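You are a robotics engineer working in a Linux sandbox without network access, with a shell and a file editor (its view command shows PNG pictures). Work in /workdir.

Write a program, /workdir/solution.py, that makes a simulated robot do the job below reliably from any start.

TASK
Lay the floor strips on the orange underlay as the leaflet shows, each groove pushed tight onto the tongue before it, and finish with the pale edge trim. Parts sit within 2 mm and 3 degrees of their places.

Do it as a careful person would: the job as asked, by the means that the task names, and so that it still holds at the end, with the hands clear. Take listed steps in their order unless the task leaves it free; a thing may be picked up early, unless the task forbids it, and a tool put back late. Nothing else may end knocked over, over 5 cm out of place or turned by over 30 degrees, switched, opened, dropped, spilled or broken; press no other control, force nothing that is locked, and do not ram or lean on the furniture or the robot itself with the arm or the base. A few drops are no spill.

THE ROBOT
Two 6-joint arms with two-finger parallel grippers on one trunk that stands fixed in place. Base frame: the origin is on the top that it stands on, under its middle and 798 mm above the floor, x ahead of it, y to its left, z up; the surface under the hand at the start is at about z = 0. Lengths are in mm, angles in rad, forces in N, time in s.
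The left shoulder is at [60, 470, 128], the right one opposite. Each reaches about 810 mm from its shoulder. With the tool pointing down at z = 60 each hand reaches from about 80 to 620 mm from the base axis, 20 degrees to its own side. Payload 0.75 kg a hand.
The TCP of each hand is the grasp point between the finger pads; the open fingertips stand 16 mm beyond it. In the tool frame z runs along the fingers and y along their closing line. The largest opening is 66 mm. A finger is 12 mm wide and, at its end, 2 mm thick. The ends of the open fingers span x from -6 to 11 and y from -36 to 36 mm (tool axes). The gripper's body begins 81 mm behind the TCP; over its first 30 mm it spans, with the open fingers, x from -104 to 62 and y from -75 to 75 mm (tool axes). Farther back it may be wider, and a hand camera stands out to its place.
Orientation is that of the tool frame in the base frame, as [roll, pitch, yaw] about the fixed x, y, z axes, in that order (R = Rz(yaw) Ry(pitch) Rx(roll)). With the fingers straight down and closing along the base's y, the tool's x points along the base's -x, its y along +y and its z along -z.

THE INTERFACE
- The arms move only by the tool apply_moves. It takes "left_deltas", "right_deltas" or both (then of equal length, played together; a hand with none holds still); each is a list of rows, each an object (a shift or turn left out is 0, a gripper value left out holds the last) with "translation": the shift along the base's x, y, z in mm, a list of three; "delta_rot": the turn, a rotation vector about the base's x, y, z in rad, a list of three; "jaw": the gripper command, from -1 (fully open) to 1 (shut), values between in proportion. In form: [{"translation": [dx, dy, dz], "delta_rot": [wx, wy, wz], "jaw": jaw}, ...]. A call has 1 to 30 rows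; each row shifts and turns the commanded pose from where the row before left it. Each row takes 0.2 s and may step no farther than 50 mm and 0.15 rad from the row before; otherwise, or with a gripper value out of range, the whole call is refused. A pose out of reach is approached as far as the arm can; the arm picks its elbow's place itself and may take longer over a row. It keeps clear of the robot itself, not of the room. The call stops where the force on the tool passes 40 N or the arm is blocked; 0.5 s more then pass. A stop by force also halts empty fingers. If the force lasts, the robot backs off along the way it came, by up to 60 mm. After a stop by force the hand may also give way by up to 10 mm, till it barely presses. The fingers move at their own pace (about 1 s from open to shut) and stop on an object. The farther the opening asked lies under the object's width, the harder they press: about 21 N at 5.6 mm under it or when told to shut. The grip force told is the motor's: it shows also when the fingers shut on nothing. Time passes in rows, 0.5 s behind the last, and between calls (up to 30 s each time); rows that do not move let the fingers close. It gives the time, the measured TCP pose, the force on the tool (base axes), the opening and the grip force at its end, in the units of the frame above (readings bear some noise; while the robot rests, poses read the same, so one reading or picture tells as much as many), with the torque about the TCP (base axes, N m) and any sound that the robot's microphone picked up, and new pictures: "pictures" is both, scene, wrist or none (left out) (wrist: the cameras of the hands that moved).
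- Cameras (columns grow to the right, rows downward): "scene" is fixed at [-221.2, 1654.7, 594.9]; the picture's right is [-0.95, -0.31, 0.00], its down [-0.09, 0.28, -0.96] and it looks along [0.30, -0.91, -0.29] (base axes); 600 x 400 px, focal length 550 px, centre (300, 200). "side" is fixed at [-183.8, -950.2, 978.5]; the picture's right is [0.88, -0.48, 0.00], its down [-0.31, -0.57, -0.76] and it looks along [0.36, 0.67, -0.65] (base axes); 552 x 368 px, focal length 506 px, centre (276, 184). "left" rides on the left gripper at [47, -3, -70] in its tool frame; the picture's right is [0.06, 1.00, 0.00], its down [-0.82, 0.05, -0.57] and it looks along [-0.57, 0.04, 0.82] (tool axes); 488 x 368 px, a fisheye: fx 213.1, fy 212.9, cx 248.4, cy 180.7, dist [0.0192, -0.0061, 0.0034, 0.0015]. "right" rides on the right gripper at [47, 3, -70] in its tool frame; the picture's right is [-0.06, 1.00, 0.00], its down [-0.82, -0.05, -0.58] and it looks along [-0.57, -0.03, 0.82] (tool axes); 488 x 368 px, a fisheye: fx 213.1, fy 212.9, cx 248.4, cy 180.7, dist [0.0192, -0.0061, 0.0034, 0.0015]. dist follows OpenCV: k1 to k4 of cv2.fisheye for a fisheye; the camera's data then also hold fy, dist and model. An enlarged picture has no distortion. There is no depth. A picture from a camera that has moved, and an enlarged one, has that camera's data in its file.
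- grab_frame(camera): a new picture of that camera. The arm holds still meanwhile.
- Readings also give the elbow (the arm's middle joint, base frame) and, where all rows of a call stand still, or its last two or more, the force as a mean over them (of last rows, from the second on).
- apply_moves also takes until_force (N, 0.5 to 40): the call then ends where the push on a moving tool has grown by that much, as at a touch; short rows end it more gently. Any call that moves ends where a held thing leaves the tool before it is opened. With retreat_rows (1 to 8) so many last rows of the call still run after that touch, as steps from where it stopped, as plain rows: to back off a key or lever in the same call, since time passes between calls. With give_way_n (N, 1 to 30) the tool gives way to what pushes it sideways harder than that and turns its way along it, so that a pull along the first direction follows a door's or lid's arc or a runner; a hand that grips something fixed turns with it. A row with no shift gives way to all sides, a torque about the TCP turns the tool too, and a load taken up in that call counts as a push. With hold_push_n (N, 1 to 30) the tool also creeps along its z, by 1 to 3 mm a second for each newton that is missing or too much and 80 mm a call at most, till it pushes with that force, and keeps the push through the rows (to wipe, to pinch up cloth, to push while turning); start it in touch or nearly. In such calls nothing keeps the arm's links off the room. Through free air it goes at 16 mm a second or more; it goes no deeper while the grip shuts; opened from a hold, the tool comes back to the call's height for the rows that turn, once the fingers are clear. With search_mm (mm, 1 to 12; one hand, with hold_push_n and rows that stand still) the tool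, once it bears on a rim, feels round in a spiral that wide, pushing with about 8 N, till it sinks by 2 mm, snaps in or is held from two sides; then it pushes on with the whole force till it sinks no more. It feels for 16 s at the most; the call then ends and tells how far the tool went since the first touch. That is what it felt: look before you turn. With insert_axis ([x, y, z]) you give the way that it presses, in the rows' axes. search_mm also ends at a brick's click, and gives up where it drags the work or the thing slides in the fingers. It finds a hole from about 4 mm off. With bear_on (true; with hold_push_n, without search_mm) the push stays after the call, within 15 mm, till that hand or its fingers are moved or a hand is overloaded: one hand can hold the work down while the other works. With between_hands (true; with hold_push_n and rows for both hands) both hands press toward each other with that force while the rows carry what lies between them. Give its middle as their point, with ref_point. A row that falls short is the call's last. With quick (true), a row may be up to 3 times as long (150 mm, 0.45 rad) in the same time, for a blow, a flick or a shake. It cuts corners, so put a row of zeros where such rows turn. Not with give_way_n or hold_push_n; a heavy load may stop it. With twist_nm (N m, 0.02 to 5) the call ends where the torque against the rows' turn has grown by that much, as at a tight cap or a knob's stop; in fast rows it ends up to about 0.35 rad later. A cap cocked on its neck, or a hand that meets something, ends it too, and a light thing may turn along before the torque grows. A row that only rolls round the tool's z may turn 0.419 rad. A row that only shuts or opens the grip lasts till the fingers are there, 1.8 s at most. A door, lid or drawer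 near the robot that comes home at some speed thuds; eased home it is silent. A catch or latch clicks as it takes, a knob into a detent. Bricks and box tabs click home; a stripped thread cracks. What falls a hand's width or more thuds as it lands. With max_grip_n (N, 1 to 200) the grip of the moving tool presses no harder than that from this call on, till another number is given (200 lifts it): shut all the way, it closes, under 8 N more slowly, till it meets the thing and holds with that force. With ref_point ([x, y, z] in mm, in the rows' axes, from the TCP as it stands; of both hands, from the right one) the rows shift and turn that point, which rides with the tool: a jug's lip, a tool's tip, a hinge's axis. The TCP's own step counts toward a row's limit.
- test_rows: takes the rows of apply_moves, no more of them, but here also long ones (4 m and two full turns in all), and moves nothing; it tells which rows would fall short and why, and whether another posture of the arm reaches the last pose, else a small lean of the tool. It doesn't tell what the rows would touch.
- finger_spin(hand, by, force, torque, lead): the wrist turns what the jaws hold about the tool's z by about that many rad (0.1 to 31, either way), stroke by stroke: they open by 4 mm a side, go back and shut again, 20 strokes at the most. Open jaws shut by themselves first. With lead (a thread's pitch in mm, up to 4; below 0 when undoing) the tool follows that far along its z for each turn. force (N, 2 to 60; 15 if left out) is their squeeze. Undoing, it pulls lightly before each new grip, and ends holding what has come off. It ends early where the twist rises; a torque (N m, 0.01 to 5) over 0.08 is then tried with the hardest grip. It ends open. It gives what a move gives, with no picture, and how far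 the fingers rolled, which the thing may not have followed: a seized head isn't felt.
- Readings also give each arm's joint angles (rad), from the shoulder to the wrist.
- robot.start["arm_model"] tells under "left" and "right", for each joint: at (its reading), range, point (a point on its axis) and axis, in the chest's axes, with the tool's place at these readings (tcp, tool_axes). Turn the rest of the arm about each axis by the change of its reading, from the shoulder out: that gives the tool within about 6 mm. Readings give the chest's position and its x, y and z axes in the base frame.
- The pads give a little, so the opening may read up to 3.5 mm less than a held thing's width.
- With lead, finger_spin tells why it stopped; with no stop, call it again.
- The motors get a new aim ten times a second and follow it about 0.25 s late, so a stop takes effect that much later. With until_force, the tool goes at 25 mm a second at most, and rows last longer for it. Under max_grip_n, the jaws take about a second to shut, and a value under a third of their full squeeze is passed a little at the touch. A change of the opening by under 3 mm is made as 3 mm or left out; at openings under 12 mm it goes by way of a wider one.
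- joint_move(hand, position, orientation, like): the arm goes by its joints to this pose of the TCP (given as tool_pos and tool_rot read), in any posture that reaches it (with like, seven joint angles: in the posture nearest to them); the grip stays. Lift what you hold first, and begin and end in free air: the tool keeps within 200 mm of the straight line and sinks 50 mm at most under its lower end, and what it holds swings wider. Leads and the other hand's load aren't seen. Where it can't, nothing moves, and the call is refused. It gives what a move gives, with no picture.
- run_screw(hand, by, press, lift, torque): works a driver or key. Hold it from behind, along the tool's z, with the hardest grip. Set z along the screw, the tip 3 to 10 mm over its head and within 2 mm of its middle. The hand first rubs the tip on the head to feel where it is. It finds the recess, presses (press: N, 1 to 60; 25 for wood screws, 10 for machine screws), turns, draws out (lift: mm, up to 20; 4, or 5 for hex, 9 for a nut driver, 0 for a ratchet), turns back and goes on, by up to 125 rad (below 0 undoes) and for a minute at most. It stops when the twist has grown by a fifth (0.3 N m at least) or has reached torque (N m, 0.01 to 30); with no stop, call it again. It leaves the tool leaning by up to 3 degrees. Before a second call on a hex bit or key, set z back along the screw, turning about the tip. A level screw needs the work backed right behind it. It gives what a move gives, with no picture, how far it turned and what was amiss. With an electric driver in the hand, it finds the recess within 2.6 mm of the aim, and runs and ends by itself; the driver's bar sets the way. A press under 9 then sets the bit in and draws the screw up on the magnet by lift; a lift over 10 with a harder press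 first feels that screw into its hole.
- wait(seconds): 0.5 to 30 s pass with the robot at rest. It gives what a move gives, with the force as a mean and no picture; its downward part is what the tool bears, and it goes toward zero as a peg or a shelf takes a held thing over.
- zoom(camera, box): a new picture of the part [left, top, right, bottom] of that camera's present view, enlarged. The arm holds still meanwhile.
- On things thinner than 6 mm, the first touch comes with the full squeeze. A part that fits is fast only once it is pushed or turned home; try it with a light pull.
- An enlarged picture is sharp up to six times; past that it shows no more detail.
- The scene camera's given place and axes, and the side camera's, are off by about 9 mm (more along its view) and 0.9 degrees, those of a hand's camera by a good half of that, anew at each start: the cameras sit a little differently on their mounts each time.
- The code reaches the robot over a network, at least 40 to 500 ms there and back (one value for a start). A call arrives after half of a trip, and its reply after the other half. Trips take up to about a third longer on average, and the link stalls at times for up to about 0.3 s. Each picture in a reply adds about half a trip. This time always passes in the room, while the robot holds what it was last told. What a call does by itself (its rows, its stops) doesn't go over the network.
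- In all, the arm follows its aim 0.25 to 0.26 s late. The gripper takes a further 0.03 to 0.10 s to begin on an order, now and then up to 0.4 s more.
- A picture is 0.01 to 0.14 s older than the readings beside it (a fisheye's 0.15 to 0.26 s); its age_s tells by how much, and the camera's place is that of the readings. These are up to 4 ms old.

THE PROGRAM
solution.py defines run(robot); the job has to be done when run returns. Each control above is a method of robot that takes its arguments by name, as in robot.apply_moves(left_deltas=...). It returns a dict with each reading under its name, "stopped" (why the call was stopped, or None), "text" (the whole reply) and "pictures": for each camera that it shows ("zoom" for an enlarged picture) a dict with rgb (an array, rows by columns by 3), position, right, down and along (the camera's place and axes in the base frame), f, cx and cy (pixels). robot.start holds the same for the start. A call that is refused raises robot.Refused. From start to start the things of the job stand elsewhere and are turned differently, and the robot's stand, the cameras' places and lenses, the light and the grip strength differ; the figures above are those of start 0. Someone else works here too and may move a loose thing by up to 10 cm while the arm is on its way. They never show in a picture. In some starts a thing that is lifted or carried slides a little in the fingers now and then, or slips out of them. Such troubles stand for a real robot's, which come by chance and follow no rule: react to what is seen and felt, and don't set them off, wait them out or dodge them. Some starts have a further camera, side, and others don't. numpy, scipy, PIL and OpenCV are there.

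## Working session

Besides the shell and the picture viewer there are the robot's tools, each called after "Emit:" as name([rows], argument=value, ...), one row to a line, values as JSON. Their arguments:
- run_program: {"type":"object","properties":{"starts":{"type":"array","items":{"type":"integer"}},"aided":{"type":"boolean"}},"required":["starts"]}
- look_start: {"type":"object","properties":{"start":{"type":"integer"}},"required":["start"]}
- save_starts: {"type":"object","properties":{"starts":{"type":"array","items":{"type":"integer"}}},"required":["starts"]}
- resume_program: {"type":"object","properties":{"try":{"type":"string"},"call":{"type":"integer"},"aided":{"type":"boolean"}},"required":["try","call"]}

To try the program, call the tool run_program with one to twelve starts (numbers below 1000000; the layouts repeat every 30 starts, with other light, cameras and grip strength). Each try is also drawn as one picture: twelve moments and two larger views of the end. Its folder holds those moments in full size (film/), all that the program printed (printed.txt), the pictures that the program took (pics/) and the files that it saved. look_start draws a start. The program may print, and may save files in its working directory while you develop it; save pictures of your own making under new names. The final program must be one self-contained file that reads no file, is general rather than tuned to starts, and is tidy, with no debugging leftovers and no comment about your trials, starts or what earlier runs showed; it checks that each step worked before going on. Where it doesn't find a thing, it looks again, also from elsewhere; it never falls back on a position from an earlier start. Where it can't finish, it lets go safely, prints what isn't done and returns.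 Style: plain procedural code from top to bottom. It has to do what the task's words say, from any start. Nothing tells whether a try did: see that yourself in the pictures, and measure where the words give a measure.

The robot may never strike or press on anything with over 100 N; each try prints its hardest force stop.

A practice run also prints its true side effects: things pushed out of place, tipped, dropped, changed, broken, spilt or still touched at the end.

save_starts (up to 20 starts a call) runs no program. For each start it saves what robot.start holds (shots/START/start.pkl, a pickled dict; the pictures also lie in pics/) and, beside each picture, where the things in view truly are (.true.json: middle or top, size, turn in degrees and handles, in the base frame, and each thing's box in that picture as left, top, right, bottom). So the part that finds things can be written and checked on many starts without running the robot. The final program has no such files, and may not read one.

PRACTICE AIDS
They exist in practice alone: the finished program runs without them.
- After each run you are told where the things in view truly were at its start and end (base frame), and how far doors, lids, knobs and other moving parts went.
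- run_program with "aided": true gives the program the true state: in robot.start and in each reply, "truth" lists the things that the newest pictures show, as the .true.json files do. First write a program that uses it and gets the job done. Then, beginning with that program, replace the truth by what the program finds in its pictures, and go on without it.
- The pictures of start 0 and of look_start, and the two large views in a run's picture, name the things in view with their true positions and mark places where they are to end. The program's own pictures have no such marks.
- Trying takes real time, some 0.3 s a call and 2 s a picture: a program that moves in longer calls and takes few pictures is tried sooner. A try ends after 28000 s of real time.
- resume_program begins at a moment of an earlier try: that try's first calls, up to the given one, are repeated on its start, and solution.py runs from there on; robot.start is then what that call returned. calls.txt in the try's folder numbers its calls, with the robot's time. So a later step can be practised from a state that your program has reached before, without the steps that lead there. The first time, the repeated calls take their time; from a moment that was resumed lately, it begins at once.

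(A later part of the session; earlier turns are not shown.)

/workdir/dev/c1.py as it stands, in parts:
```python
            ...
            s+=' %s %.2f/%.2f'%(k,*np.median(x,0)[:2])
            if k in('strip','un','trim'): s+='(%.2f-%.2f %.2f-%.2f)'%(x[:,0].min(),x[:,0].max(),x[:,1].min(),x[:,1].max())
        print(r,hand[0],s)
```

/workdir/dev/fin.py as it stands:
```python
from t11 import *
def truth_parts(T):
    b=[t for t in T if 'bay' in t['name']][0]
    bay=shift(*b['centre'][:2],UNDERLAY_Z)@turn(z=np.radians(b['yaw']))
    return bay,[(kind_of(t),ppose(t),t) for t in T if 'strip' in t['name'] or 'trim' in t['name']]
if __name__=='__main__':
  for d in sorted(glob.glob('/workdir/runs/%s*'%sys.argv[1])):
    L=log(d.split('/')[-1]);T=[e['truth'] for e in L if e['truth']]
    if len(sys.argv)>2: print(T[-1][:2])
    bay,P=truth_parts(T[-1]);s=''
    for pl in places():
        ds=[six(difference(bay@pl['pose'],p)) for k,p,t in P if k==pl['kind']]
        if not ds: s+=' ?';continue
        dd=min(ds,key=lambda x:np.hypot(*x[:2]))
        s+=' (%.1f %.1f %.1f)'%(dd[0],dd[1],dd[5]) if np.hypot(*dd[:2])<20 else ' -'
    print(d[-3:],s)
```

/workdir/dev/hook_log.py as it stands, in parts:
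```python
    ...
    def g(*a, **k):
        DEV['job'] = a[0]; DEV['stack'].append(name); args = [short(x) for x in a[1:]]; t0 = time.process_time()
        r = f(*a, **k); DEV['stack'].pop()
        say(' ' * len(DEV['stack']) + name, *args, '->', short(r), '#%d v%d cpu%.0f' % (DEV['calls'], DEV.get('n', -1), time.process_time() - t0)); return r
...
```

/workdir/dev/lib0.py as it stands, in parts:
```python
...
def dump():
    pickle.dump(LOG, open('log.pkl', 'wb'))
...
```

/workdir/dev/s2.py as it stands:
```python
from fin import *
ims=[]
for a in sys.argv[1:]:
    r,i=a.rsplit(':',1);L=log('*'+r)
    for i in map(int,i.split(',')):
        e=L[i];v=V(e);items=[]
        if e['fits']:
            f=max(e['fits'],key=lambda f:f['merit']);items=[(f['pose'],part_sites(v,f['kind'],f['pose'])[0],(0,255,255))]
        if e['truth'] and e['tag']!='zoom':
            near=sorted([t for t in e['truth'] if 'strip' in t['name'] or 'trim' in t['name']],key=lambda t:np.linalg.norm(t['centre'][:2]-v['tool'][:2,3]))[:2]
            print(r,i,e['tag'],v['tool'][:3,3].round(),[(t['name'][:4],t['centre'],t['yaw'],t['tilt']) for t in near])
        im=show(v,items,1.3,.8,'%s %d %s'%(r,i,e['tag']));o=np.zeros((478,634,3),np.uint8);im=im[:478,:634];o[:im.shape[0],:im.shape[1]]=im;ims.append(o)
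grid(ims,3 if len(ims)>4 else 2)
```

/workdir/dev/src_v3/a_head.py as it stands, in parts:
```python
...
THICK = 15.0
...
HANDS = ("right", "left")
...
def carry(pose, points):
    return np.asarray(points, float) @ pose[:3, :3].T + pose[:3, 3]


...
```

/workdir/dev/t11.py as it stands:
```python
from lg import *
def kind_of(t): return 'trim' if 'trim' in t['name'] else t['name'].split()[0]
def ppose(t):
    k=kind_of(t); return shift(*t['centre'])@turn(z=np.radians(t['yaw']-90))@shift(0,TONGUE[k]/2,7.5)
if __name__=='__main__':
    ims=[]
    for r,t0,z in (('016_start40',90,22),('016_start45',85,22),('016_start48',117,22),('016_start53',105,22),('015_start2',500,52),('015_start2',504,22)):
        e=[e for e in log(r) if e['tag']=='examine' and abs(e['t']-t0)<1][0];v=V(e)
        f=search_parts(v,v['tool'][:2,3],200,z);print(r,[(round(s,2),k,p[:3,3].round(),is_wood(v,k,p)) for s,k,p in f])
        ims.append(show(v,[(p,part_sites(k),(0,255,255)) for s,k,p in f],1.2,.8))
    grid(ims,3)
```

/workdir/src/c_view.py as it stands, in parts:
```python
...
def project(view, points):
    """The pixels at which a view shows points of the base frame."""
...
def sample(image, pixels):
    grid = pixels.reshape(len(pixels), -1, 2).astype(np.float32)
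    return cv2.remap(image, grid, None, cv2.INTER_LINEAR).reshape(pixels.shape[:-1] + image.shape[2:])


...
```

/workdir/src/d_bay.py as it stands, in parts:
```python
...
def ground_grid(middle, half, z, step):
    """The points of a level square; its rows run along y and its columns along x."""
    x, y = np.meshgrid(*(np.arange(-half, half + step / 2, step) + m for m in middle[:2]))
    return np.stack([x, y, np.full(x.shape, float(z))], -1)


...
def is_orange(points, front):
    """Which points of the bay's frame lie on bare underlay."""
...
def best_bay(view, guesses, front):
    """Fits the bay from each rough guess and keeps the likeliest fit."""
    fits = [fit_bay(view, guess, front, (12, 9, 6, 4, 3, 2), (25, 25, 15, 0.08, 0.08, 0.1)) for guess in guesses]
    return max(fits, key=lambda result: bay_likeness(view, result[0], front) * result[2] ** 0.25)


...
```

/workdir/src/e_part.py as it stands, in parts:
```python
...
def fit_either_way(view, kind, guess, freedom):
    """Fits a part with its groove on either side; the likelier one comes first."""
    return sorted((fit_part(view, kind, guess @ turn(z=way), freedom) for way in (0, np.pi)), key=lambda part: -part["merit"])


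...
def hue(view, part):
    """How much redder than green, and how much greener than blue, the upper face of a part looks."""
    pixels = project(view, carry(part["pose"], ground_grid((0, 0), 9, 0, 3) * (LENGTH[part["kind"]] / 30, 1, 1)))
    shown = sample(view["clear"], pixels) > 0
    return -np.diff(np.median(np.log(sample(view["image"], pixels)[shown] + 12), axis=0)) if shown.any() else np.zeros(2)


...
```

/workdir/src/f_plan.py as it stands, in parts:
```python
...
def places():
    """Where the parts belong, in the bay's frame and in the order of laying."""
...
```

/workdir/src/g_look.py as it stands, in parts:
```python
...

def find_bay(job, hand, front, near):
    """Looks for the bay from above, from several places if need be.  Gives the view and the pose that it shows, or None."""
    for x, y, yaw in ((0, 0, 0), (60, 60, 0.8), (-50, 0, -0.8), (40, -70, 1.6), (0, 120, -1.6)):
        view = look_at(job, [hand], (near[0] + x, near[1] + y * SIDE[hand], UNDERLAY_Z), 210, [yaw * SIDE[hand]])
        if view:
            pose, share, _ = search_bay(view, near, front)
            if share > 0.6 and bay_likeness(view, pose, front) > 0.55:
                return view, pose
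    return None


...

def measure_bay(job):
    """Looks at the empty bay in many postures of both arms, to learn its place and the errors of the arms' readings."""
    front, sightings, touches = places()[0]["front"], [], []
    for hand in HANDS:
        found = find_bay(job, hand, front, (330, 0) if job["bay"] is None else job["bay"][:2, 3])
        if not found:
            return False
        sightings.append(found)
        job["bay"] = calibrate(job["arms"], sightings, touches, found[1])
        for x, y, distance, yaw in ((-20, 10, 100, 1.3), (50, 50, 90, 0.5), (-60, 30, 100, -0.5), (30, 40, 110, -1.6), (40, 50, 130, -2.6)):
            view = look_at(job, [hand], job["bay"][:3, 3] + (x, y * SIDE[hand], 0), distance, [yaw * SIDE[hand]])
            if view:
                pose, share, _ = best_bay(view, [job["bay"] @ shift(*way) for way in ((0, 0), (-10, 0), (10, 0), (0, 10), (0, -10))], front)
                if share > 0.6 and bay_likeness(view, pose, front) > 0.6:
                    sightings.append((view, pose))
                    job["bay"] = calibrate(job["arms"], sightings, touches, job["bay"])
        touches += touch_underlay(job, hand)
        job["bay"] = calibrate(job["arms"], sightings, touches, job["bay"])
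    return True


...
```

View /workdir/v1.png

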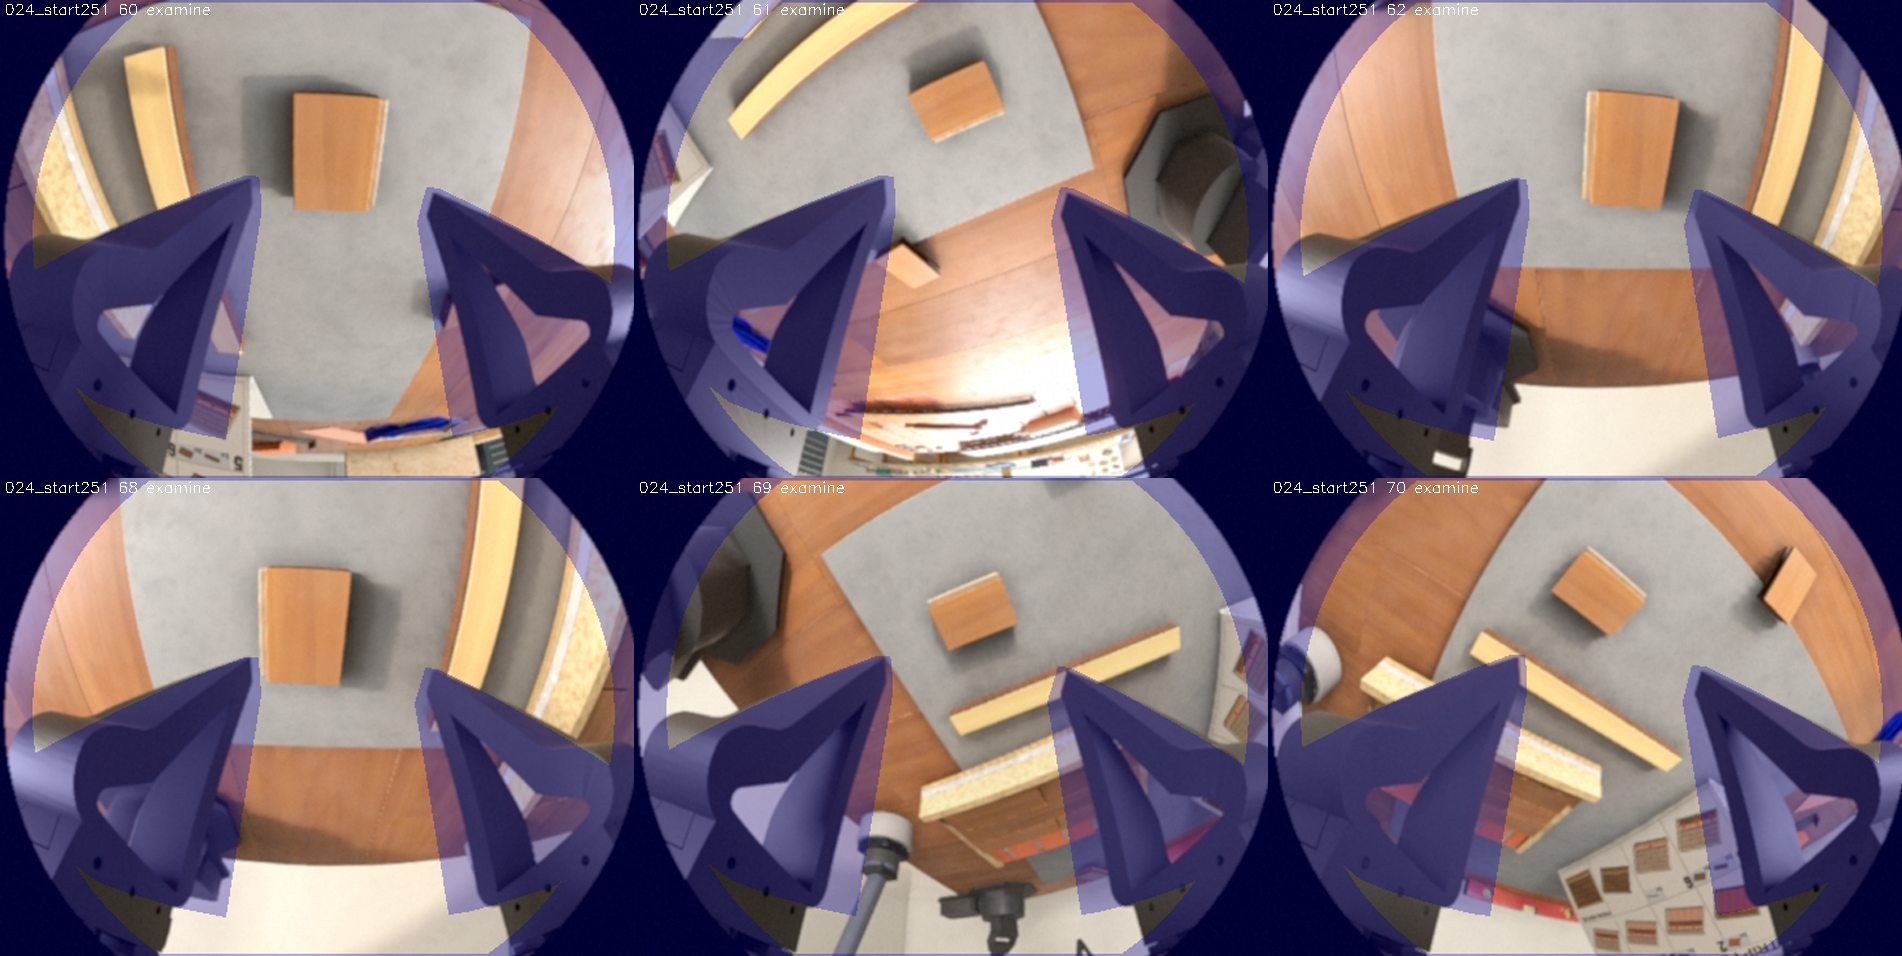

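```bash
cd /workdir/dev; cat > g2.py <<'E'
from fin import *
L=log('024_start251')
for i in (12,13,14,60,61,62,68,69,70):
    e=L[i];v=V(e)
    T=[t for t in e['truth'] if 'strip' in t['name'] or 'trim' in t['name']]
    s=''
    for t in T:
        p=ppose(t)
        if np.linalg.norm(p[:2,3]-v['tool'][:2,3])<220:
            f=fit_either_way(v,kind_of(t),p,(5,5,5,.025,.04,.03))[0]
            s+=' | %s %s s%.2f %s %s'%(kind_of(t),p[:2,3].round(),f['score'],f['pinned'],hue(v,f))
    print(i,e['tag'],e['hand'],s)
E
python3 -W ignore g2.py
```

```text
12 survey left  | short [295. 280.] s0.74 True [0.44 0.48] | short [433. 423.] s0.54 True [0.36 0.42] | short [322. 412.] s0.73 True [0.27 0.26] | short [466. 289.] s0.81 True [0.42 0.48] | trim [365. 175.] s0.57 True [0.12 0.42]
13 survey left  | short [295. 280.] s0.52 True [0.44 0.48] | short [433. 423.] s0.71 True [0.25 0.34] | short [322. 412.] s0.65 True [0.27 0.33] | short [466. 289.] s0.75 True [0.42 0.49] | trim [365. 175.] s0.51 True [0.06 0.42]
14 survey left  | short [295. 280.] s0.40 False [0. 0.] | short [433. 423.] s0.79 True [0.3  0.36] | short [322. 412.] s0.40 False [0. 0.] | short [466. 289.] s0.63 True [0.43 0.5 ] | trim [365. 175.] s0.57 True [0.08 0.41]
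60 examine left  | short [295. 280.] s0.79 True [0.43 0.47] | short [433. 423.] s0.40 False [0. 0.] | trim [365. 175.] s0.59 True [0.2  0.45]
61 examine left  | short [295. 280.] s0.69 True [0.43 0.46] | short [433. 423.] s0.79 True [0.29 0.32] | trim [365. 175.] s0.57 True [0.09 0.41]
62 examine left  | short [295. 280.] s0.68 True [0.44 0.49] | short [433. 423.] s0.40 False [0. 0.] | trim [365. 175.] s0.53 True [0.19 0.43]
68 examine left  | short [295. 280.] s0.78 True [0.44 0.48] | short [433. 423.] s0.40 False [0. 0.] | trim [365. 175.] s0.53 True [0.16 0.44]
69 examine left  | short [295. 280.] s0.36 False [0.45 0.49] | short [433. 423.] s0.40 False [0. 0.] | trim [365. 175.] s0.79 True [0.17 0.41]
70 examine left  | short [295. 280.] s0.74 True [0.44 0.48] | short [433. 423.] s0.79 True [0.37 0.42] | trim [365. 175.] s0.82 True [0.17 0.42]
```

```bash
cd /workdir/dev; cat > g3.py <<'E'
from fin import *
def patch(v,pts):
    px=project(v,pts);sh=sample(v['clear'],px)>0
    return -np.diff(np.median(np.log(sample(v['image'],px)[sh]+12),axis=0)) if sh.sum()>10 else None
for d in sorted(glob.glob('/workdir/runs/02[34]*')):
    L=log(d.split('/')[-1]); bay=[e['bay'] for e in L if e['tag']=='survey'][0]
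    for hand in HANDS:
        S,U,W,F,T=[],[],[],[],[]
        for e in L:
            if e['hand']!=hand: continue
            if e['tag'] in('measure_bay','find_bay') :
                v=V(e); 
                if e['bay'] is None: continue
                p,sh,_=best_bay(v,[bay],places()[0]['front'])
                if sh<.6: continue
                s=patch(v,carry(p,ground_grid((0,0),9,THICK,3)*(13,.8,1)+(0,105,0)));g=ground_grid((0,0),110,0,10)
                u=patch(v,carry(p,g[is_orange(g,70)][:,None]))
                if s is not None:S.append(s)
                if u is not None:U.append(u)
            if e['tag']=='pick' and e['fits'] and e['fits'][0]['pinned']:
                (T if e['fits'][0]['kind']=='trim' else W).append(hue(V(e),e['fits'][0]))
        if W: print(d[-3:],hand[0],'starter',np.median(S,0),'%.2f-%.2f'%(np.min(S,0)[0],np.max(S,0)[0]),'under',np.median(U,0),'%.2f-%.2f'%(np.min(U,0)[0],np.max(U,0)[0]),'wood',np.median(W,0),'%.2f-%.2f'%(np.min(W,0)[0],np.max(W,0)[0]),'trim',*T)
E
python3 -W ignore g3.py
```

```text
192 r starter [0.44 0.34] 0.38-0.46 under [0.78 0.5 ] 0.78-0.82 wood [0.45 0.39] 0.39-0.48 trim
192 l starter [0.4  0.39] 0.39-0.42 under [0.76 0.55] 0.73-0.77 wood [0.41 0.41] 0.33-0.43 trim [0.21 0.44]
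193 r starter [0.65 0.35] 0.65-0.65 under [0.72 0.39] 0.72-0.72 wood [0.41 0.39] 0.38-0.42 trim
193 l starter [0.41 0.36] 0.41-0.44 under [0.76 0.52] 0.74-0.78 wood [0.42 0.39] 0.39-0.44 trim [0.23 0.43] [0.23 0.43]
194 r starter [0.45 0.45] 0.41-0.47 under [0.56 0.45] 0.49-0.62 wood [0.48 0.5 ] 0.45-0.50 trim
194 l starter [0.42 0.45] 0.40-0.42 under [0.67 0.56] 0.63-0.68 wood [0.41 0.51] 0.36-0.43 trim [0.18 0.5 ]
195 r starter [0.48 0.44] 0.43-0.48 under [0.75 0.55] 0.73-0.78 wood [0.49 0.5 ] 0.46-0.53 trim [0.29 0.51]
195 l starter [0.43 0.43] 0.41-0.44 under [0.67 0.51] 0.65-0.69 wood [0.42 0.5 ] 0.41-0.43 trim [0.2  0.46]
196 r starter [0.41 0.33] 0.37-0.41 under [0.53 0.4 ] 0.42-0.60 wood [0.42 0.39] 0.34-0.45 trim
196 l starter [0.43 0.37] 0.42-0.44 under [0.63 0.44] 0.61-0.72 wood [0.42 0.44] 0.40-0.43 trim [0.15 0.36]
197 r starter [0.37 0.32] 0.36-0.39 under [0.53 0.39] 0.51-0.67 wood [0.37 0.34] 0.35-0.40 trim
197 l starter [0.42 0.36] 0.41-0.44 under [0.6  0.44] 0.55-0.63 wood [0.41 0.42] 0.39-0.43 trim [0.17 0.39]
198 r starter [0.42 0.39] 0.36-0.44 under [0.71 0.51] 0.63-0.74 wood [0.44 0.43] 0.41-0.46 trim
198 l starter [0.4  0.37] 0.21-0.42 under [0.74 0.55] 0.72-0.75 wood [0.42 0.42] 0.41-0.44 trim [0.17 0.38]
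199 r starter [0.41 0.36] 0.38-0.43 under [0.69 0.49] 0.64-0.73 wood [0.42 0.41] 0.40-0.44 trim
199 l starter [0.38 0.34] 0.14-0.40 under [0.7 0.5] 0.67-0.71 wood [0.38 0.39] 0.37-0.39 trim [0.18 0.4 ]
200 r starter [0.47 0.33] 0.37-0.63 under [0.73 0.5 ] 0.72-0.75 wood [0.38 0.41] 0.35-0.43 trim
200 l starter [0.37 0.35] 0.36-0.38 under [0.67 0.52] 0.64-0.69 wood [0.35 0.39] 0.24-0.37 trim [0.16 0.41]
201 r starter [0.43 0.38] 0.39-0.45 under [0.78 0.55] 0.75-0.79 wood [0.44 0.43] 0.42-0.47 trim
201 l starter [0.45 0.4 ] 0.45-0.46 under [0.81 0.58] 0.78-0.82 wood [0.47 0.46] 0.46-0.48 trim [0.26 0.45]
202 r starter [0.39 0.36] 0.37-0.41 under [0.72 0.51] 0.66-0.75 wood [0.4  0.41] 0.38-0.43 trim
202 l starter [0.42 0.39] 0.41-0.44 under [0.7  0.51] 0.67-0.72 wood [0.39 0.37] 0.26-0.45 trim [0.21 0.43] [0.21 0.44]
203 r starter [0.43 0.4 ] 0.42-0.44 under [0.75 0.45] 0.70-0.76 wood [0.42 0.38] 0.26-0.45 trim
203 l starter [0.42 0.39] 0.40-0.43 under [0.75 0.52] 0.73-0.77 wood [0.4  0.35] 0.34-0.45 trim [0.22 0.41]
204 r starter [0.46 0.43] 0.46-0.48 under [0.78 0.63] 0.76-0.79 wood [0.47 0.46] 0.44-0.48 trim
204 l starter [0.44 0.46] 0.43-0.45 under [0.75 0.62] 0.74-0.78 wood [0.45 0.52] 0.40-0.45 trim [0.11 0.14] [0.23 0.51]
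205 r starter [0.39 0.41] 0.37-0.40 under [0.7  0.55] 0.67-0.72 wood [0.39 0.45] 0.38-0.42 trim
205 l starter [0.41 0.46] 0.18-0.42 under [0.74 0.63] 0.72-0.76 wood [0.43 0.52] 0.40-0.45 trim [0.23 0.52]
206 r starter [0.38 0.33] 0.32-0.41 under [0.71 0.47] 0.65-0.71 wood [0.41 0.39] 0.40-0.43 trim
206 l starter [0.44 0.38] 0.43-0.45 under [0.7  0.49] 0.62-0.72 wood [0.43 0.42] 0.37-0.44 trim [0.21 0.41]
207 r starter [0.4  0.47] 0.37-0.41 under [0.52 0.51] 0.40-0.59 wood [0.39 0.44] 0.39-0.42 trim
207 l starter [0.41 0.47] 0.40-0.41 under [0.74 0.6 ] 0.72-0.76 wood [0.44 0.5 ] 0.40-0.45 trim
208 r starter [0.4  0.36] 0.39-0.42 under [0.74 0.51] 0.72-0.76 wood [0.42 0.41] 0.39-0.44 trim
208 l starter [0.39 0.37] 0.39-0.40 under [0.74 0.53] 0.71-0.74 wood [0.41 0.41] 0.39-0.42 trim [0.2  0.42]
209 r starter [0.42 0.43] 0.39-0.43 under [0.79 0.59] 0.77-0.80 wood [0.43 0.49] 0.41-0.46 trim
209 l starter [0.41 0.42] 0.40-0.43 under [0.79 0.58] 0.75-0.80 wood [0.43 0.45] 0.39-0.47 trim [0.24 0.49]
233 r starter [0.32 0.37] 0.30-0.33 under [0.62 0.44] 0.56-0.66 wood [0.32 0.35] 0.18-0.35 trim
233 l starter [0.38 0.4 ] 0.38-0.40 under [0.76 0.55] 0.74-0.77 wood [0.44 0.47] 0.34-0.44 trim
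240 r starter [0.41 0.38] 0.35-0.42 under [0.65 0.47] 0.62-0.68 wood [0.41 0.43] 0.39-0.43 trim
240 l starter [0.38 0.39] 0.38-0.40 under [0.66 0.5 ] 0.63-0.67 wood [0.38 0.43] 0.36-0.39 trim [0.17 0.44]
242 r starter [0.38 0.3 ] 0.33-0.39 under [0.74 0.49] 0.72-0.76 wood [0.39 0.37] 0.35-0.42 trim
242 l starter [0.4  0.36] 0.39-0.42 under [0.76 0.51] 0.74-0.78 wood [0.41 0.39] 0.38-0.43 trim [0.21 0.43]
247 r starter [0.34 0.31] 0.29-0.35 under [0.7  0.48] 0.68-0.72 wood [0.37 0.37] 0.34-0.39 trim
247 l starter [0.38 0.36] 0.37-0.39 under [0.73 0.52] 0.70-0.74 wood [0.37 0.4 ] 0.29-0.40 trim [0.18 0.38]
251 r starter [0.39 0.33] 0.25-0.42 under [0.81 0.58] 0.78-0.81 wood [0.45 0.45] 0.41-0.47 trim [0.25 0.48]
251 l starter [0.4  0.38] 0.34-0.42 under [0.79 0.58] 0.76-0.79 wood [0.43 0.44] 0.38-0.46 trim [0.17 0.44]
263 r starter [0.43 0.44] 0.40-0.44 under [0.64 0.41] 0.55-0.67 wood [0.44 0.42] 0.26-0.48 trim
263 l starter [0.39 0.44] 0.37-0.42 under [0.68 0.5 ] 0.66-0.70 wood [0.42 0.45] 0.40-0.48 trim [0.23 0.46]
```

```bash
cd /workdir/dev; cat > g4.py <<'E'
from fin import *
def patch(v,pts):
    px=project(v,pts);sh=sample(v['clear'],px)>0
    return -np.diff(np.median(np.log(sample(v['image'],px)[sh]+12),axis=0)) if sh.sum()>10 else None
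R=[]
for d in sorted(glob.glob('/workdir/runs/01[6-9]*')+glob.glob('/workdir/runs/02*')):
    try: L=log(d.split('/')[-1]); bay=[e['bay'] for e in L if e['tag']=='survey'][0]
    except Exception: continue
    ref={}
    for hand in HANDS:
        S=[]
        for e in L:
            if e['hand']==hand and e['tag'] in('measure_bay','find_bay') and e['bay'] is not None:
                v=V(e); p,sh,_=best_bay(v,[e['bay']],places()[0]['front'])
                if sh<.6: continue
                s=patch(v,carry(p,ground_grid((0,0),9,THICK,3)*(13,.8,1)+(0,105,0)))
                if s is not None:S.append(s)
        ref[hand]=np.median(S,0)
    for i,(e,z) in enumerate(zip(L,L[1:])):
        if e['tag']=='examine' and z['tag']=='zoom' and z['fits'] and z['fits'][0]['kind']!='trim' and e['truth']:
            f=max(z['fits'][-2:],key=lambda f:f['merit']);v=V(e)
            t=min([t for t in e['truth'] if 'strip' in t['name']],key=lambda t:np.linalg.norm(t['centre'][:2]-f['pose'][:2,3]))
            h=hue(v,f);r=ref[e['hand']]
            R.append((t['tilt']>90,h[0]-r[0],np.arctan2(*h)-np.arctan2(*r),d[-12:],i,t['tilt'],h,r))
pickle.dump(R,open('/tmp/R.pk','wb'))
for r in R:
    if r[0] or r[2]<-.14 or r[1]>.08: print(r[0],'%.2f %.2f'%r[1:3],*r[3:])
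print(len(R))
E
python3 -W ignore g4.py
```

```text
False 0.35 0.13 019_start122 71 90 [0.75 0.5 ] [0.4  0.35]
True -0.17 -0.29 019_start122 83 174 [0.23 0.37] [0.4  0.35]
False 0.35 0.20 019_start124 142 0 [0.77 0.44] [0.42 0.36]
False 0.36 0.19 019_start124 144 0 [0.77 0.45] [0.42 0.36]
False 0.35 0.21 019_start124 146 0 [0.77 0.43] [0.42 0.36]
False 0.36 0.20 019_start124 148 0 [0.78 0.45] [0.42 0.36]
False 0.35 0.13 019_start124 155 0 [0.76 0.51] [0.42 0.36]
False 0.30 0.21 019_start124 160 0 [0.72 0.4 ] [0.42 0.36]
False 0.39 0.09 019_start124 162 0 [0.8  0.59] [0.42 0.36]
False 0.36 0.07 019_start124 165 0 [0.78 0.59] [0.42 0.36]
False 0.35 0.09 019_start124 167 0 [0.76 0.56] [0.42 0.36]
False 0.41 0.09 019_start124 170 0 [0.82 0.59] [0.42 0.36]
False 0.41 0.09 019_start124 172 0 [0.82 0.6 ] [0.42 0.36]
False 0.40 0.10 019_start124 174 0 [0.81 0.58] [0.42 0.36]
False 0.41 0.09 019_start124 176 0 [0.82 0.6 ] [0.42 0.36]
False 0.36 0.20 019_start124 178 0 [0.77 0.44] [0.42 0.36]
False 0.40 0.11 019_start124 180 0 [0.81 0.57] [0.42 0.36]
False 0.37 0.07 019_start124 182 0 [0.79 0.59] [0.42 0.36]
False 0.35 0.09 019_start124 184 0 [0.77 0.56] [0.42 0.36]
False 0.36 0.05 019_start124 186 0 [0.77 0.61] [0.42 0.36]
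False 0.38 0.08 019_start124 188 0 [0.79 0.59] [0.42 0.36]
False 0.33 0.12 019_start124 190 0 [0.74 0.5 ] [0.42 0.36]
False 0.37 0.14 019_start124 192 0 [0.79 0.52] [0.42 0.36]
False 0.40 0.08 019_start124 194 0 [0.82 0.6 ] [0.42 0.36]
False 0.41 0.10 019_start124 196 0 [0.83 0.59] [0.42 0.36]
False 0.36 0.17 019_start124 198 0 [0.78 0.47] [0.42 0.36]
False 0.37 0.20 019_start124 200 0 [0.78 0.45] [0.42 0.36]
False 0.41 0.09 019_start124 202 0 [0.82 0.6 ] [0.42 0.36]
False 0.40 0.10 019_start124 204 0 [0.81 0.58] [0.42 0.36]
False 0.32 0.20 019_start124 208 0 [0.73 0.42] [0.42 0.36]
False 0.30 0.19 019_start124 210 0 [0.71 0.42] [0.42 0.36]
False 0.39 0.09 019_start124 212 0 [0.81 0.59] [0.42 0.36]
False 0.33 0.21 019_start124 214 0 [0.74 0.42] [0.42 0.36]
False 0.31 0.20 019_start124 216 0 [0.73 0.42] [0.42 0.36]
False 0.26 0.16 019_start124 218 0 [0.67 0.42] [0.42 0.36]
False 0.26 0.18 019_start124 223 0 [0.67 0.4 ] [0.42 0.36]
False 0.37 0.07 019_start124 225 0 [0.78 0.59] [0.42 0.36]
False 0.31 0.08 019_start124 229 0 [0.73 0.54] [0.42 0.36]
False 0.36 0.11 019_start124 234 0 [0.78 0.54] [0.42 0.36]
False 0.40 0.09 019_start124 237 0 [0.82 0.6 ] [0.42 0.36]
False 0.36 0.17 019_start124 239 0 [0.77 0.47] [0.42 0.36]
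False 0.40 0.10 019_start124 241 0 [0.81 0.58] [0.42 0.36]
False 0.40 0.10 019_start124 243 0 [0.82 0.59] [0.42 0.36]
False 0.36 0.18 019_start124 245 0 [0.78 0.46] [0.42 0.36]
False 0.40 0.11 019_start124 247 0 [0.81 0.57] [0.42 0.36]
False 0.32 0.13 019_start124 269 0 [0.73 0.49] [0.42 0.36]
False 0.37 0.13 019_start124 271 0 [0.79 0.53] [0.42 0.36]
False 0.37 0.08 019_start124 274 0 [0.78 0.58] [0.42 0.36]
False 0.35 0.09 019_start124 276 0 [0.76 0.56] [0.42 0.36]
False 0.38 0.08 019_start124 278 0 [0.79 0.59] [0.42 0.36]
False 0.38 0.08 019_start124 280 0 [0.8 0.6] [0.42 0.36]
False 0.36 0.09 019_start124 282 0 [0.77 0.56] [0.42 0.36]
False 0.38 0.08 019_start124 285 0 [0.79 0.59] [0.42 0.36]
False 0.32 0.10 019_start124 287 0 [0.74 0.52] [0.42 0.36]
False 0.31 0.13 019_start124 289 0 [0.73 0.48] [0.42 0.36]
False 0.37 0.13 019_start124 291 0 [0.78 0.52] [0.42 0.36]
False 0.40 0.09 019_start124 295 0 [0.82 0.6 ] [0.42 0.36]
False 0.36 0.19 019_start124 297 0 [0.77 0.45] [0.42 0.36]
False 0.36 0.19 019_start124 299 0 [0.77 0.45] [0.42 0.36]
False 0.40 0.09 019_start124 301 0 [0.82 0.6 ] [0.42 0.36]
False 0.35 0.20 019_start124 303 0 [0.77 0.44] [0.42 0.36]
False 0.39 0.10 019_start124 305 0 [0.81 0.58] [0.42 0.36]
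False 0.38 0.07 019_start125 111 0 [0.79 0.62] [0.42 0.37]
False 0.38 0.07 019_start125 114 0 [0.8  0.62] [0.42 0.37]
False 0.38 0.06 019_start125 117 0 [0.8  0.63] [0.42 0.37]
False 0.38 0.09 019_start125 119 0 [0.8  0.59] [0.42 0.37]
False 0.38 0.07 019_start125 122 0 [0.8  0.62] [0.42 0.37]
False 0.37 0.08 019_start125 124 0 [0.79 0.6 ] [0.42 0.37]
False -0.34 -0.25 019_start125 131 0 [0.07 0.11] [0.42 0.37]
False 0.37 0.14 019_start127 106 0 [0.76 0.53] [0.4  0.37]
False -0.08 -0.17 019_start130 35 10 [0.4  0.53] [0.48 0.45]
False 0.01 -0.16 019_start131 46 9 [0.43 0.57] [0.42 0.41]
False -0.01 -0.16 021_start161 30 9 [0.38 0.49] [0.38 0.37]
True -0.15 -0.22 022_start160 61 180 [0.26 0.46] [0.41 0.45]
False -0.11 -0.19 022_start160 252 0 [0.3 0.5] [0.41 0.45]
True -0.12 -0.16 022_start160 315 96 [0.28 0.41] [0.4  0.42]
True -0.04 -0.21 022_start160 328 140 [0.36 0.59] [0.4  0.42]
True -0.04 -0.21 022_start160 510 123 [0.36 0.6 ] [0.4  0.42]
True -0.05 -0.21 022_start160 517 123 [0.35 0.56] [0.4  0.42]
True -0.05 -0.21 022_start160 523 152 [0.35 0.58] [0.4  0.42]
True -0.06 -0.22 022_start160 529 160 [0.34 0.58] [0.4  0.42]
True -0.06 -0.22 022_start160 535 158 [0.35 0.58] [0.4  0.42]
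True -0.09 -0.24 022_start163 64 180 [0.28 0.46] [0.37 0.37]
False -0.00 -0.16 024_start251 72 9 [0.4  0.52] [0.4  0.38]
False -0.11 -0.22 024_start251 105 0 [0.31 0.44] [0.42 0.38]
False -0.12 -0.19 024_start251 110 0 [0.31 0.41] [0.42 0.38]
False -0.11 -0.16 024_start251 112 0 [0.31 0.39] [0.42 0.38]
674
```

```bash
cd /workdir; grep -n "loose" runs/024_start205/out.txt | head -3 | cut -c1-400; sed -n '/^t1037 lay/,/^t1472/p' runs/024_start205/out.txt | grep -v "      \. [lr] " | cut -c1-170 | head -70; cd dev; python3 -W ignore s2.py 024_start205:12,138,139,140,145,146
```

```text
22:t84    loose s0.89(309,283,25) s0.82(404,380,27) s0.80(511,228,19) s0.65(329,406,16) t0.58(370,176,22) t0.48(373,143,20)
24:t99    loose s0.89(309,283,25) l0.83(465,-243,23) l0.82(503,-450,26) l0.82(469,-324,23) s0.82(404,380,27) s0.80(511,228,19) l0.78(296,-325,30) l0.77(296,-244,24) l0.72(310,-431,28) s0.65(329,406,16) t0.58(370,176,22) t0.54(346,-201,17) t0.48(373,143,20)
t1037 lay {short [105.0 -65.5 15.0 y0]} -> True #650 v129 cpu9
t1076    tumbled 0.27(189,-184,24 t14) 0.23(274,-397,130 t54) 0.15(234,-214,76 t26)
t1076   trace_tumbled {trim [346.2 -202.0 17.7 y180] s0.54} False -> False #664 v135 cpu6
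t1094  examine {trim [346.2 -202.0 17.7 y180] s0.54} -> False #668 v137 cpu21
t1094    LOST [ 346.2 -201.9   10.2] tilt 0  awk 21 | true [365.0, 175.0, 17.0] y-180 tilt 0
t1103       . bay [ 0.7 -1.2  0.1] True
t1129    tumbled 0.20(243,140,73 t31) 0.14(383,147,25 t24) 0.10(382,312,103 t43)
t1129   trace_tumbled {trim [373.2 143.1 20.1 y-0] s0.48} False -> False #683 v144 cpu6
t1169  examine {trim [373.2 143.1 20.1 y-0] s0.48} -> False #693 v149 cpu34
t1169    LOST [363.7 147.7  13.7] tilt 0  awk 22 | true [365.0, 175.0, 17.0] y-180 tilt 0
t1178       . bay [-1.2  1.1  0. ] True
t1212       . fit [-0.2  1.8 -1.   0.1 -0.1 -0.2] s0.26 m4.3 False
t1212       . fit [ 0.   0.1  0.2 -0.   0.1  0.1] s0.23 m2.9 False
t1216       . fit [-0.3 -0.1  5.6  2.  -0.2  0. ] s0.50 m9.3 True
t1216       . fit [ 0.   0.7 -1.3 -0.1 -0.1 -0. ] s0.50 m10.0 True
t1216   groove_side {trim [366.7 141.2 10.1 y180] s1.00} -> False #711 v159 cpu0
t1227  examine {trim [363.6 147.6 21.2 y180] s1.00} -> False #715 v161 cpu24
t1227    LOST [367.6 137.8  24. ] tilt 16  awk 16 | true [365.0, 175.0, 17.0] y-180 tilt 0
t1238       . bay [-0.1  0.2 -0.1] True
t1294    tumbled 0.25(211,134,74 t29) 0.17(355,148,18 t7) 0.15(371,175,29 t10)
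t1294   trace_tumbled {trim [363.2 151.8 15.8 y-1] s1.00} False -> False #737 v172 cpu6
t1305  examine {trim [367.5 139.9 31.2 y179] s1.00} -> False #739 v173 cpu36
t1305    LOST [373.7 149.5  18.9] tilt 0  awk 18 | true [365.0, 175.0, 17.0] y-180 tilt 0
t1314       . bay [-0.1 -0.1  0.1] True
t1341    tumbled 0.16(337,138,31 t70) 0.16(212,139,72 t28) 0.16(242,113,70 t30) 0.09(411,125,46 t3)
t1341   trace_tumbled {trim [373.7 149.4 26.4 y180] s1.00} False -> False #753 v180 cpu6
t1369       . fit [-0.2 -0.8 -5.9 -0.2  0.8  0.6] s0.33 m14.2 False
t1369       . fit [-0.   0.8  1.3 -0.1  0.4 -0.2] s0.25 m17.7 False
t1376       . fit [ 0.  -3.6 -0.8 -1.8  0.5 -1.3] s0.31 m12.9 False
t1376       . fit [ 0.   0.6 -0.6  0.1  0.1  0.1] s0.23 m17.0 False
t1376   groove_side {trim [367.8 145.7 40.4 y-0] s1.00} -> False #763 v186 cpu0
t1402  examine {trim [373.7 149.4 26.4 y180] s1.00} -> False #770 v189 cpu30
t1402    LOST [367.4 146.9  20.2] tilt 1  awk 22 | true [365.0, 175.0, 17.0] y-180 tilt 0
t1407       . bay [ 0.1  0.2 -0. ] True
t1415       . fit [ 0.3 -0.7 -0.5  0.9 -0.1  0.2] s0.52 m24.2 True
t1415       . fit [-0.  -0.7 -0.2  0.2  0.1 -0.1] s0.52 m26.7 True
t1418       . fit [-0.1  0.8 -0.8 -2.3  0.2  0. ] s0.52 m26.7 True
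t1418       . fit [ 0.   0.2  0.   0.2 -0.   0. ] s0.52 m24.2 True
t1418   groove_side {trim [370.3 176.2 25.2 y180] s1.00} -> True #780 v195 cpu0
t1418   is_upside_down { } {trim [370.3 176.2 25.2 y180] s1.00} -> False #780 v195 cpu0
t1418  examine {trim [370.0 176.6 26.3 y180] s0.87} -> True #780 v195 cpu2
t1418  plan {trim [370.3 176.2 25.2 y180] s1.00} {trim [0.0 -102.0 15.0 y0]} -> (left [-0.0 0.0 2.0 y180] None) #780 v195 cpu0
t1422       . fit [-0.  -0.   0.2 -0.   0.3 -0.1] s0.58 m35.0 True
t1428  pick left {trim [370.3 176.2 25.2 y180] s1.00} [-0.0 0.0 2.0 y180] -> [1.5 0.0 -0.2 y180] #788 v196 cpu0
t1433       . fit [-0.7 -0.4 -0.1  0.  -0.3  0.2] s0.57 m23.8 True
t1433       . fit [ 2.1 -1.2  3.1 -0.2  3.3 -1. ] s0.50 m12.0 True
t1433       . fit [ 0.2 -0.5  0.1  0.  -8.8  0.2] s0.57 m20.8 True
t1433       . fit [-0.9 -0.5  1.1  0.  17.   0.2] s0.55 m17.2 True
t1433       . fit [  0.8  -0.5   0.3  -0.1 -17.    0.2] s0.27 m13.1 True
t1433       . fit [ 0.9 -0.5  1.3 -0.1 25.6  0.2] s0.56 m15.7 True
t1433       . fit [-1.6 -1.1 -0.8 -0.1 -1.3  2.2] s0.26 m-3.1 False
t1433       . fit [ 0.5  1.4  1.5 -0.4 -0.1  0.1] s0.55 m21.3 True
t1433       . fit [-0.  -3.1  2.5  2.4 -0.2  0.2] s0.56 m19.9 True
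t1433       . bay [-0.  0.  0.] False
t1433   hover left {trim [0.0 -102.0 15.0 y0]} [1.5 0.0 -0.2 y180] [6.0 -120.0 22.5 y0] -> [2.2 0.4 -0.1 y180] #791 v197 cpu0
t1443   insert left {trim [0.0 -102.0 15.0 y0]} [2.2 0.4 -0.1 y180] -> True #799 v197 cpu0
t1446  bring left {trim [370.3 176.2 25.2 y180] s1.00} {trim [0.0 -102.0 15.0 y0]} [1.5 0.0 -0.2 y180] None -> True #801 v197 cpu1
t1447       . fit [ 0.3 -0.9  1.7 -0.  -0.6 -0. ] s0.58 m34.0 True
t1447  look_back left {trim [237.2 -26.0 47.0 y-90] s1.00} -> True #803 v198 cpu0
t1462   push {trim [0.0 -102.0 15.0 y0]} 0.00 18.94 1 -> None #816 v198 cpu0
t1472    widest_gap {trim [0.0 -102.0 15.0 y0]} -> (0.22 -125.00 { }) #822 v200 cpu0
024_start205 12 survey [299. 334. 246.] [('shor', [306.0, 280.0, 17.0], 145.0, 0), ('shor', [322.0, 404.0, 16.0], 2.0, 14)]
024_start205 138 lay [242. -27. 180.] [('long', [282.0, -28.0, 40.0], 0.0, 0), ('long', [328.0, 41.0, 40.0], 0.0, 0)]
024_start205 139 examine [297. 144. 141.] [('shor', [283.0, 76.0, 40.0], 0.0, 0), ('pale', [365.0, 175.0, 17.0], -90.0, 0)]
024_start205 140 examine [338.  92. 182.] [('shor', [374.0, 77.0, 40.0], 0.0, 0), ('long', [328.0, 41.0, 40.0], 0.0, 0)]
024_start205 145 examine [327. 187. 200.] [('pale', [365.0, 175.0, 17.0], -90.0, 0), ('shor', [374.0, 77.0, 40.0], 0.0, 0)]
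024_start205 146 examine [447. 148. 152.] [('pale', [365.0, 175.0, 17.0], -90.0, 0), ('shor', [374.0, 77.0, 40.0], 0.0, 0)]
```

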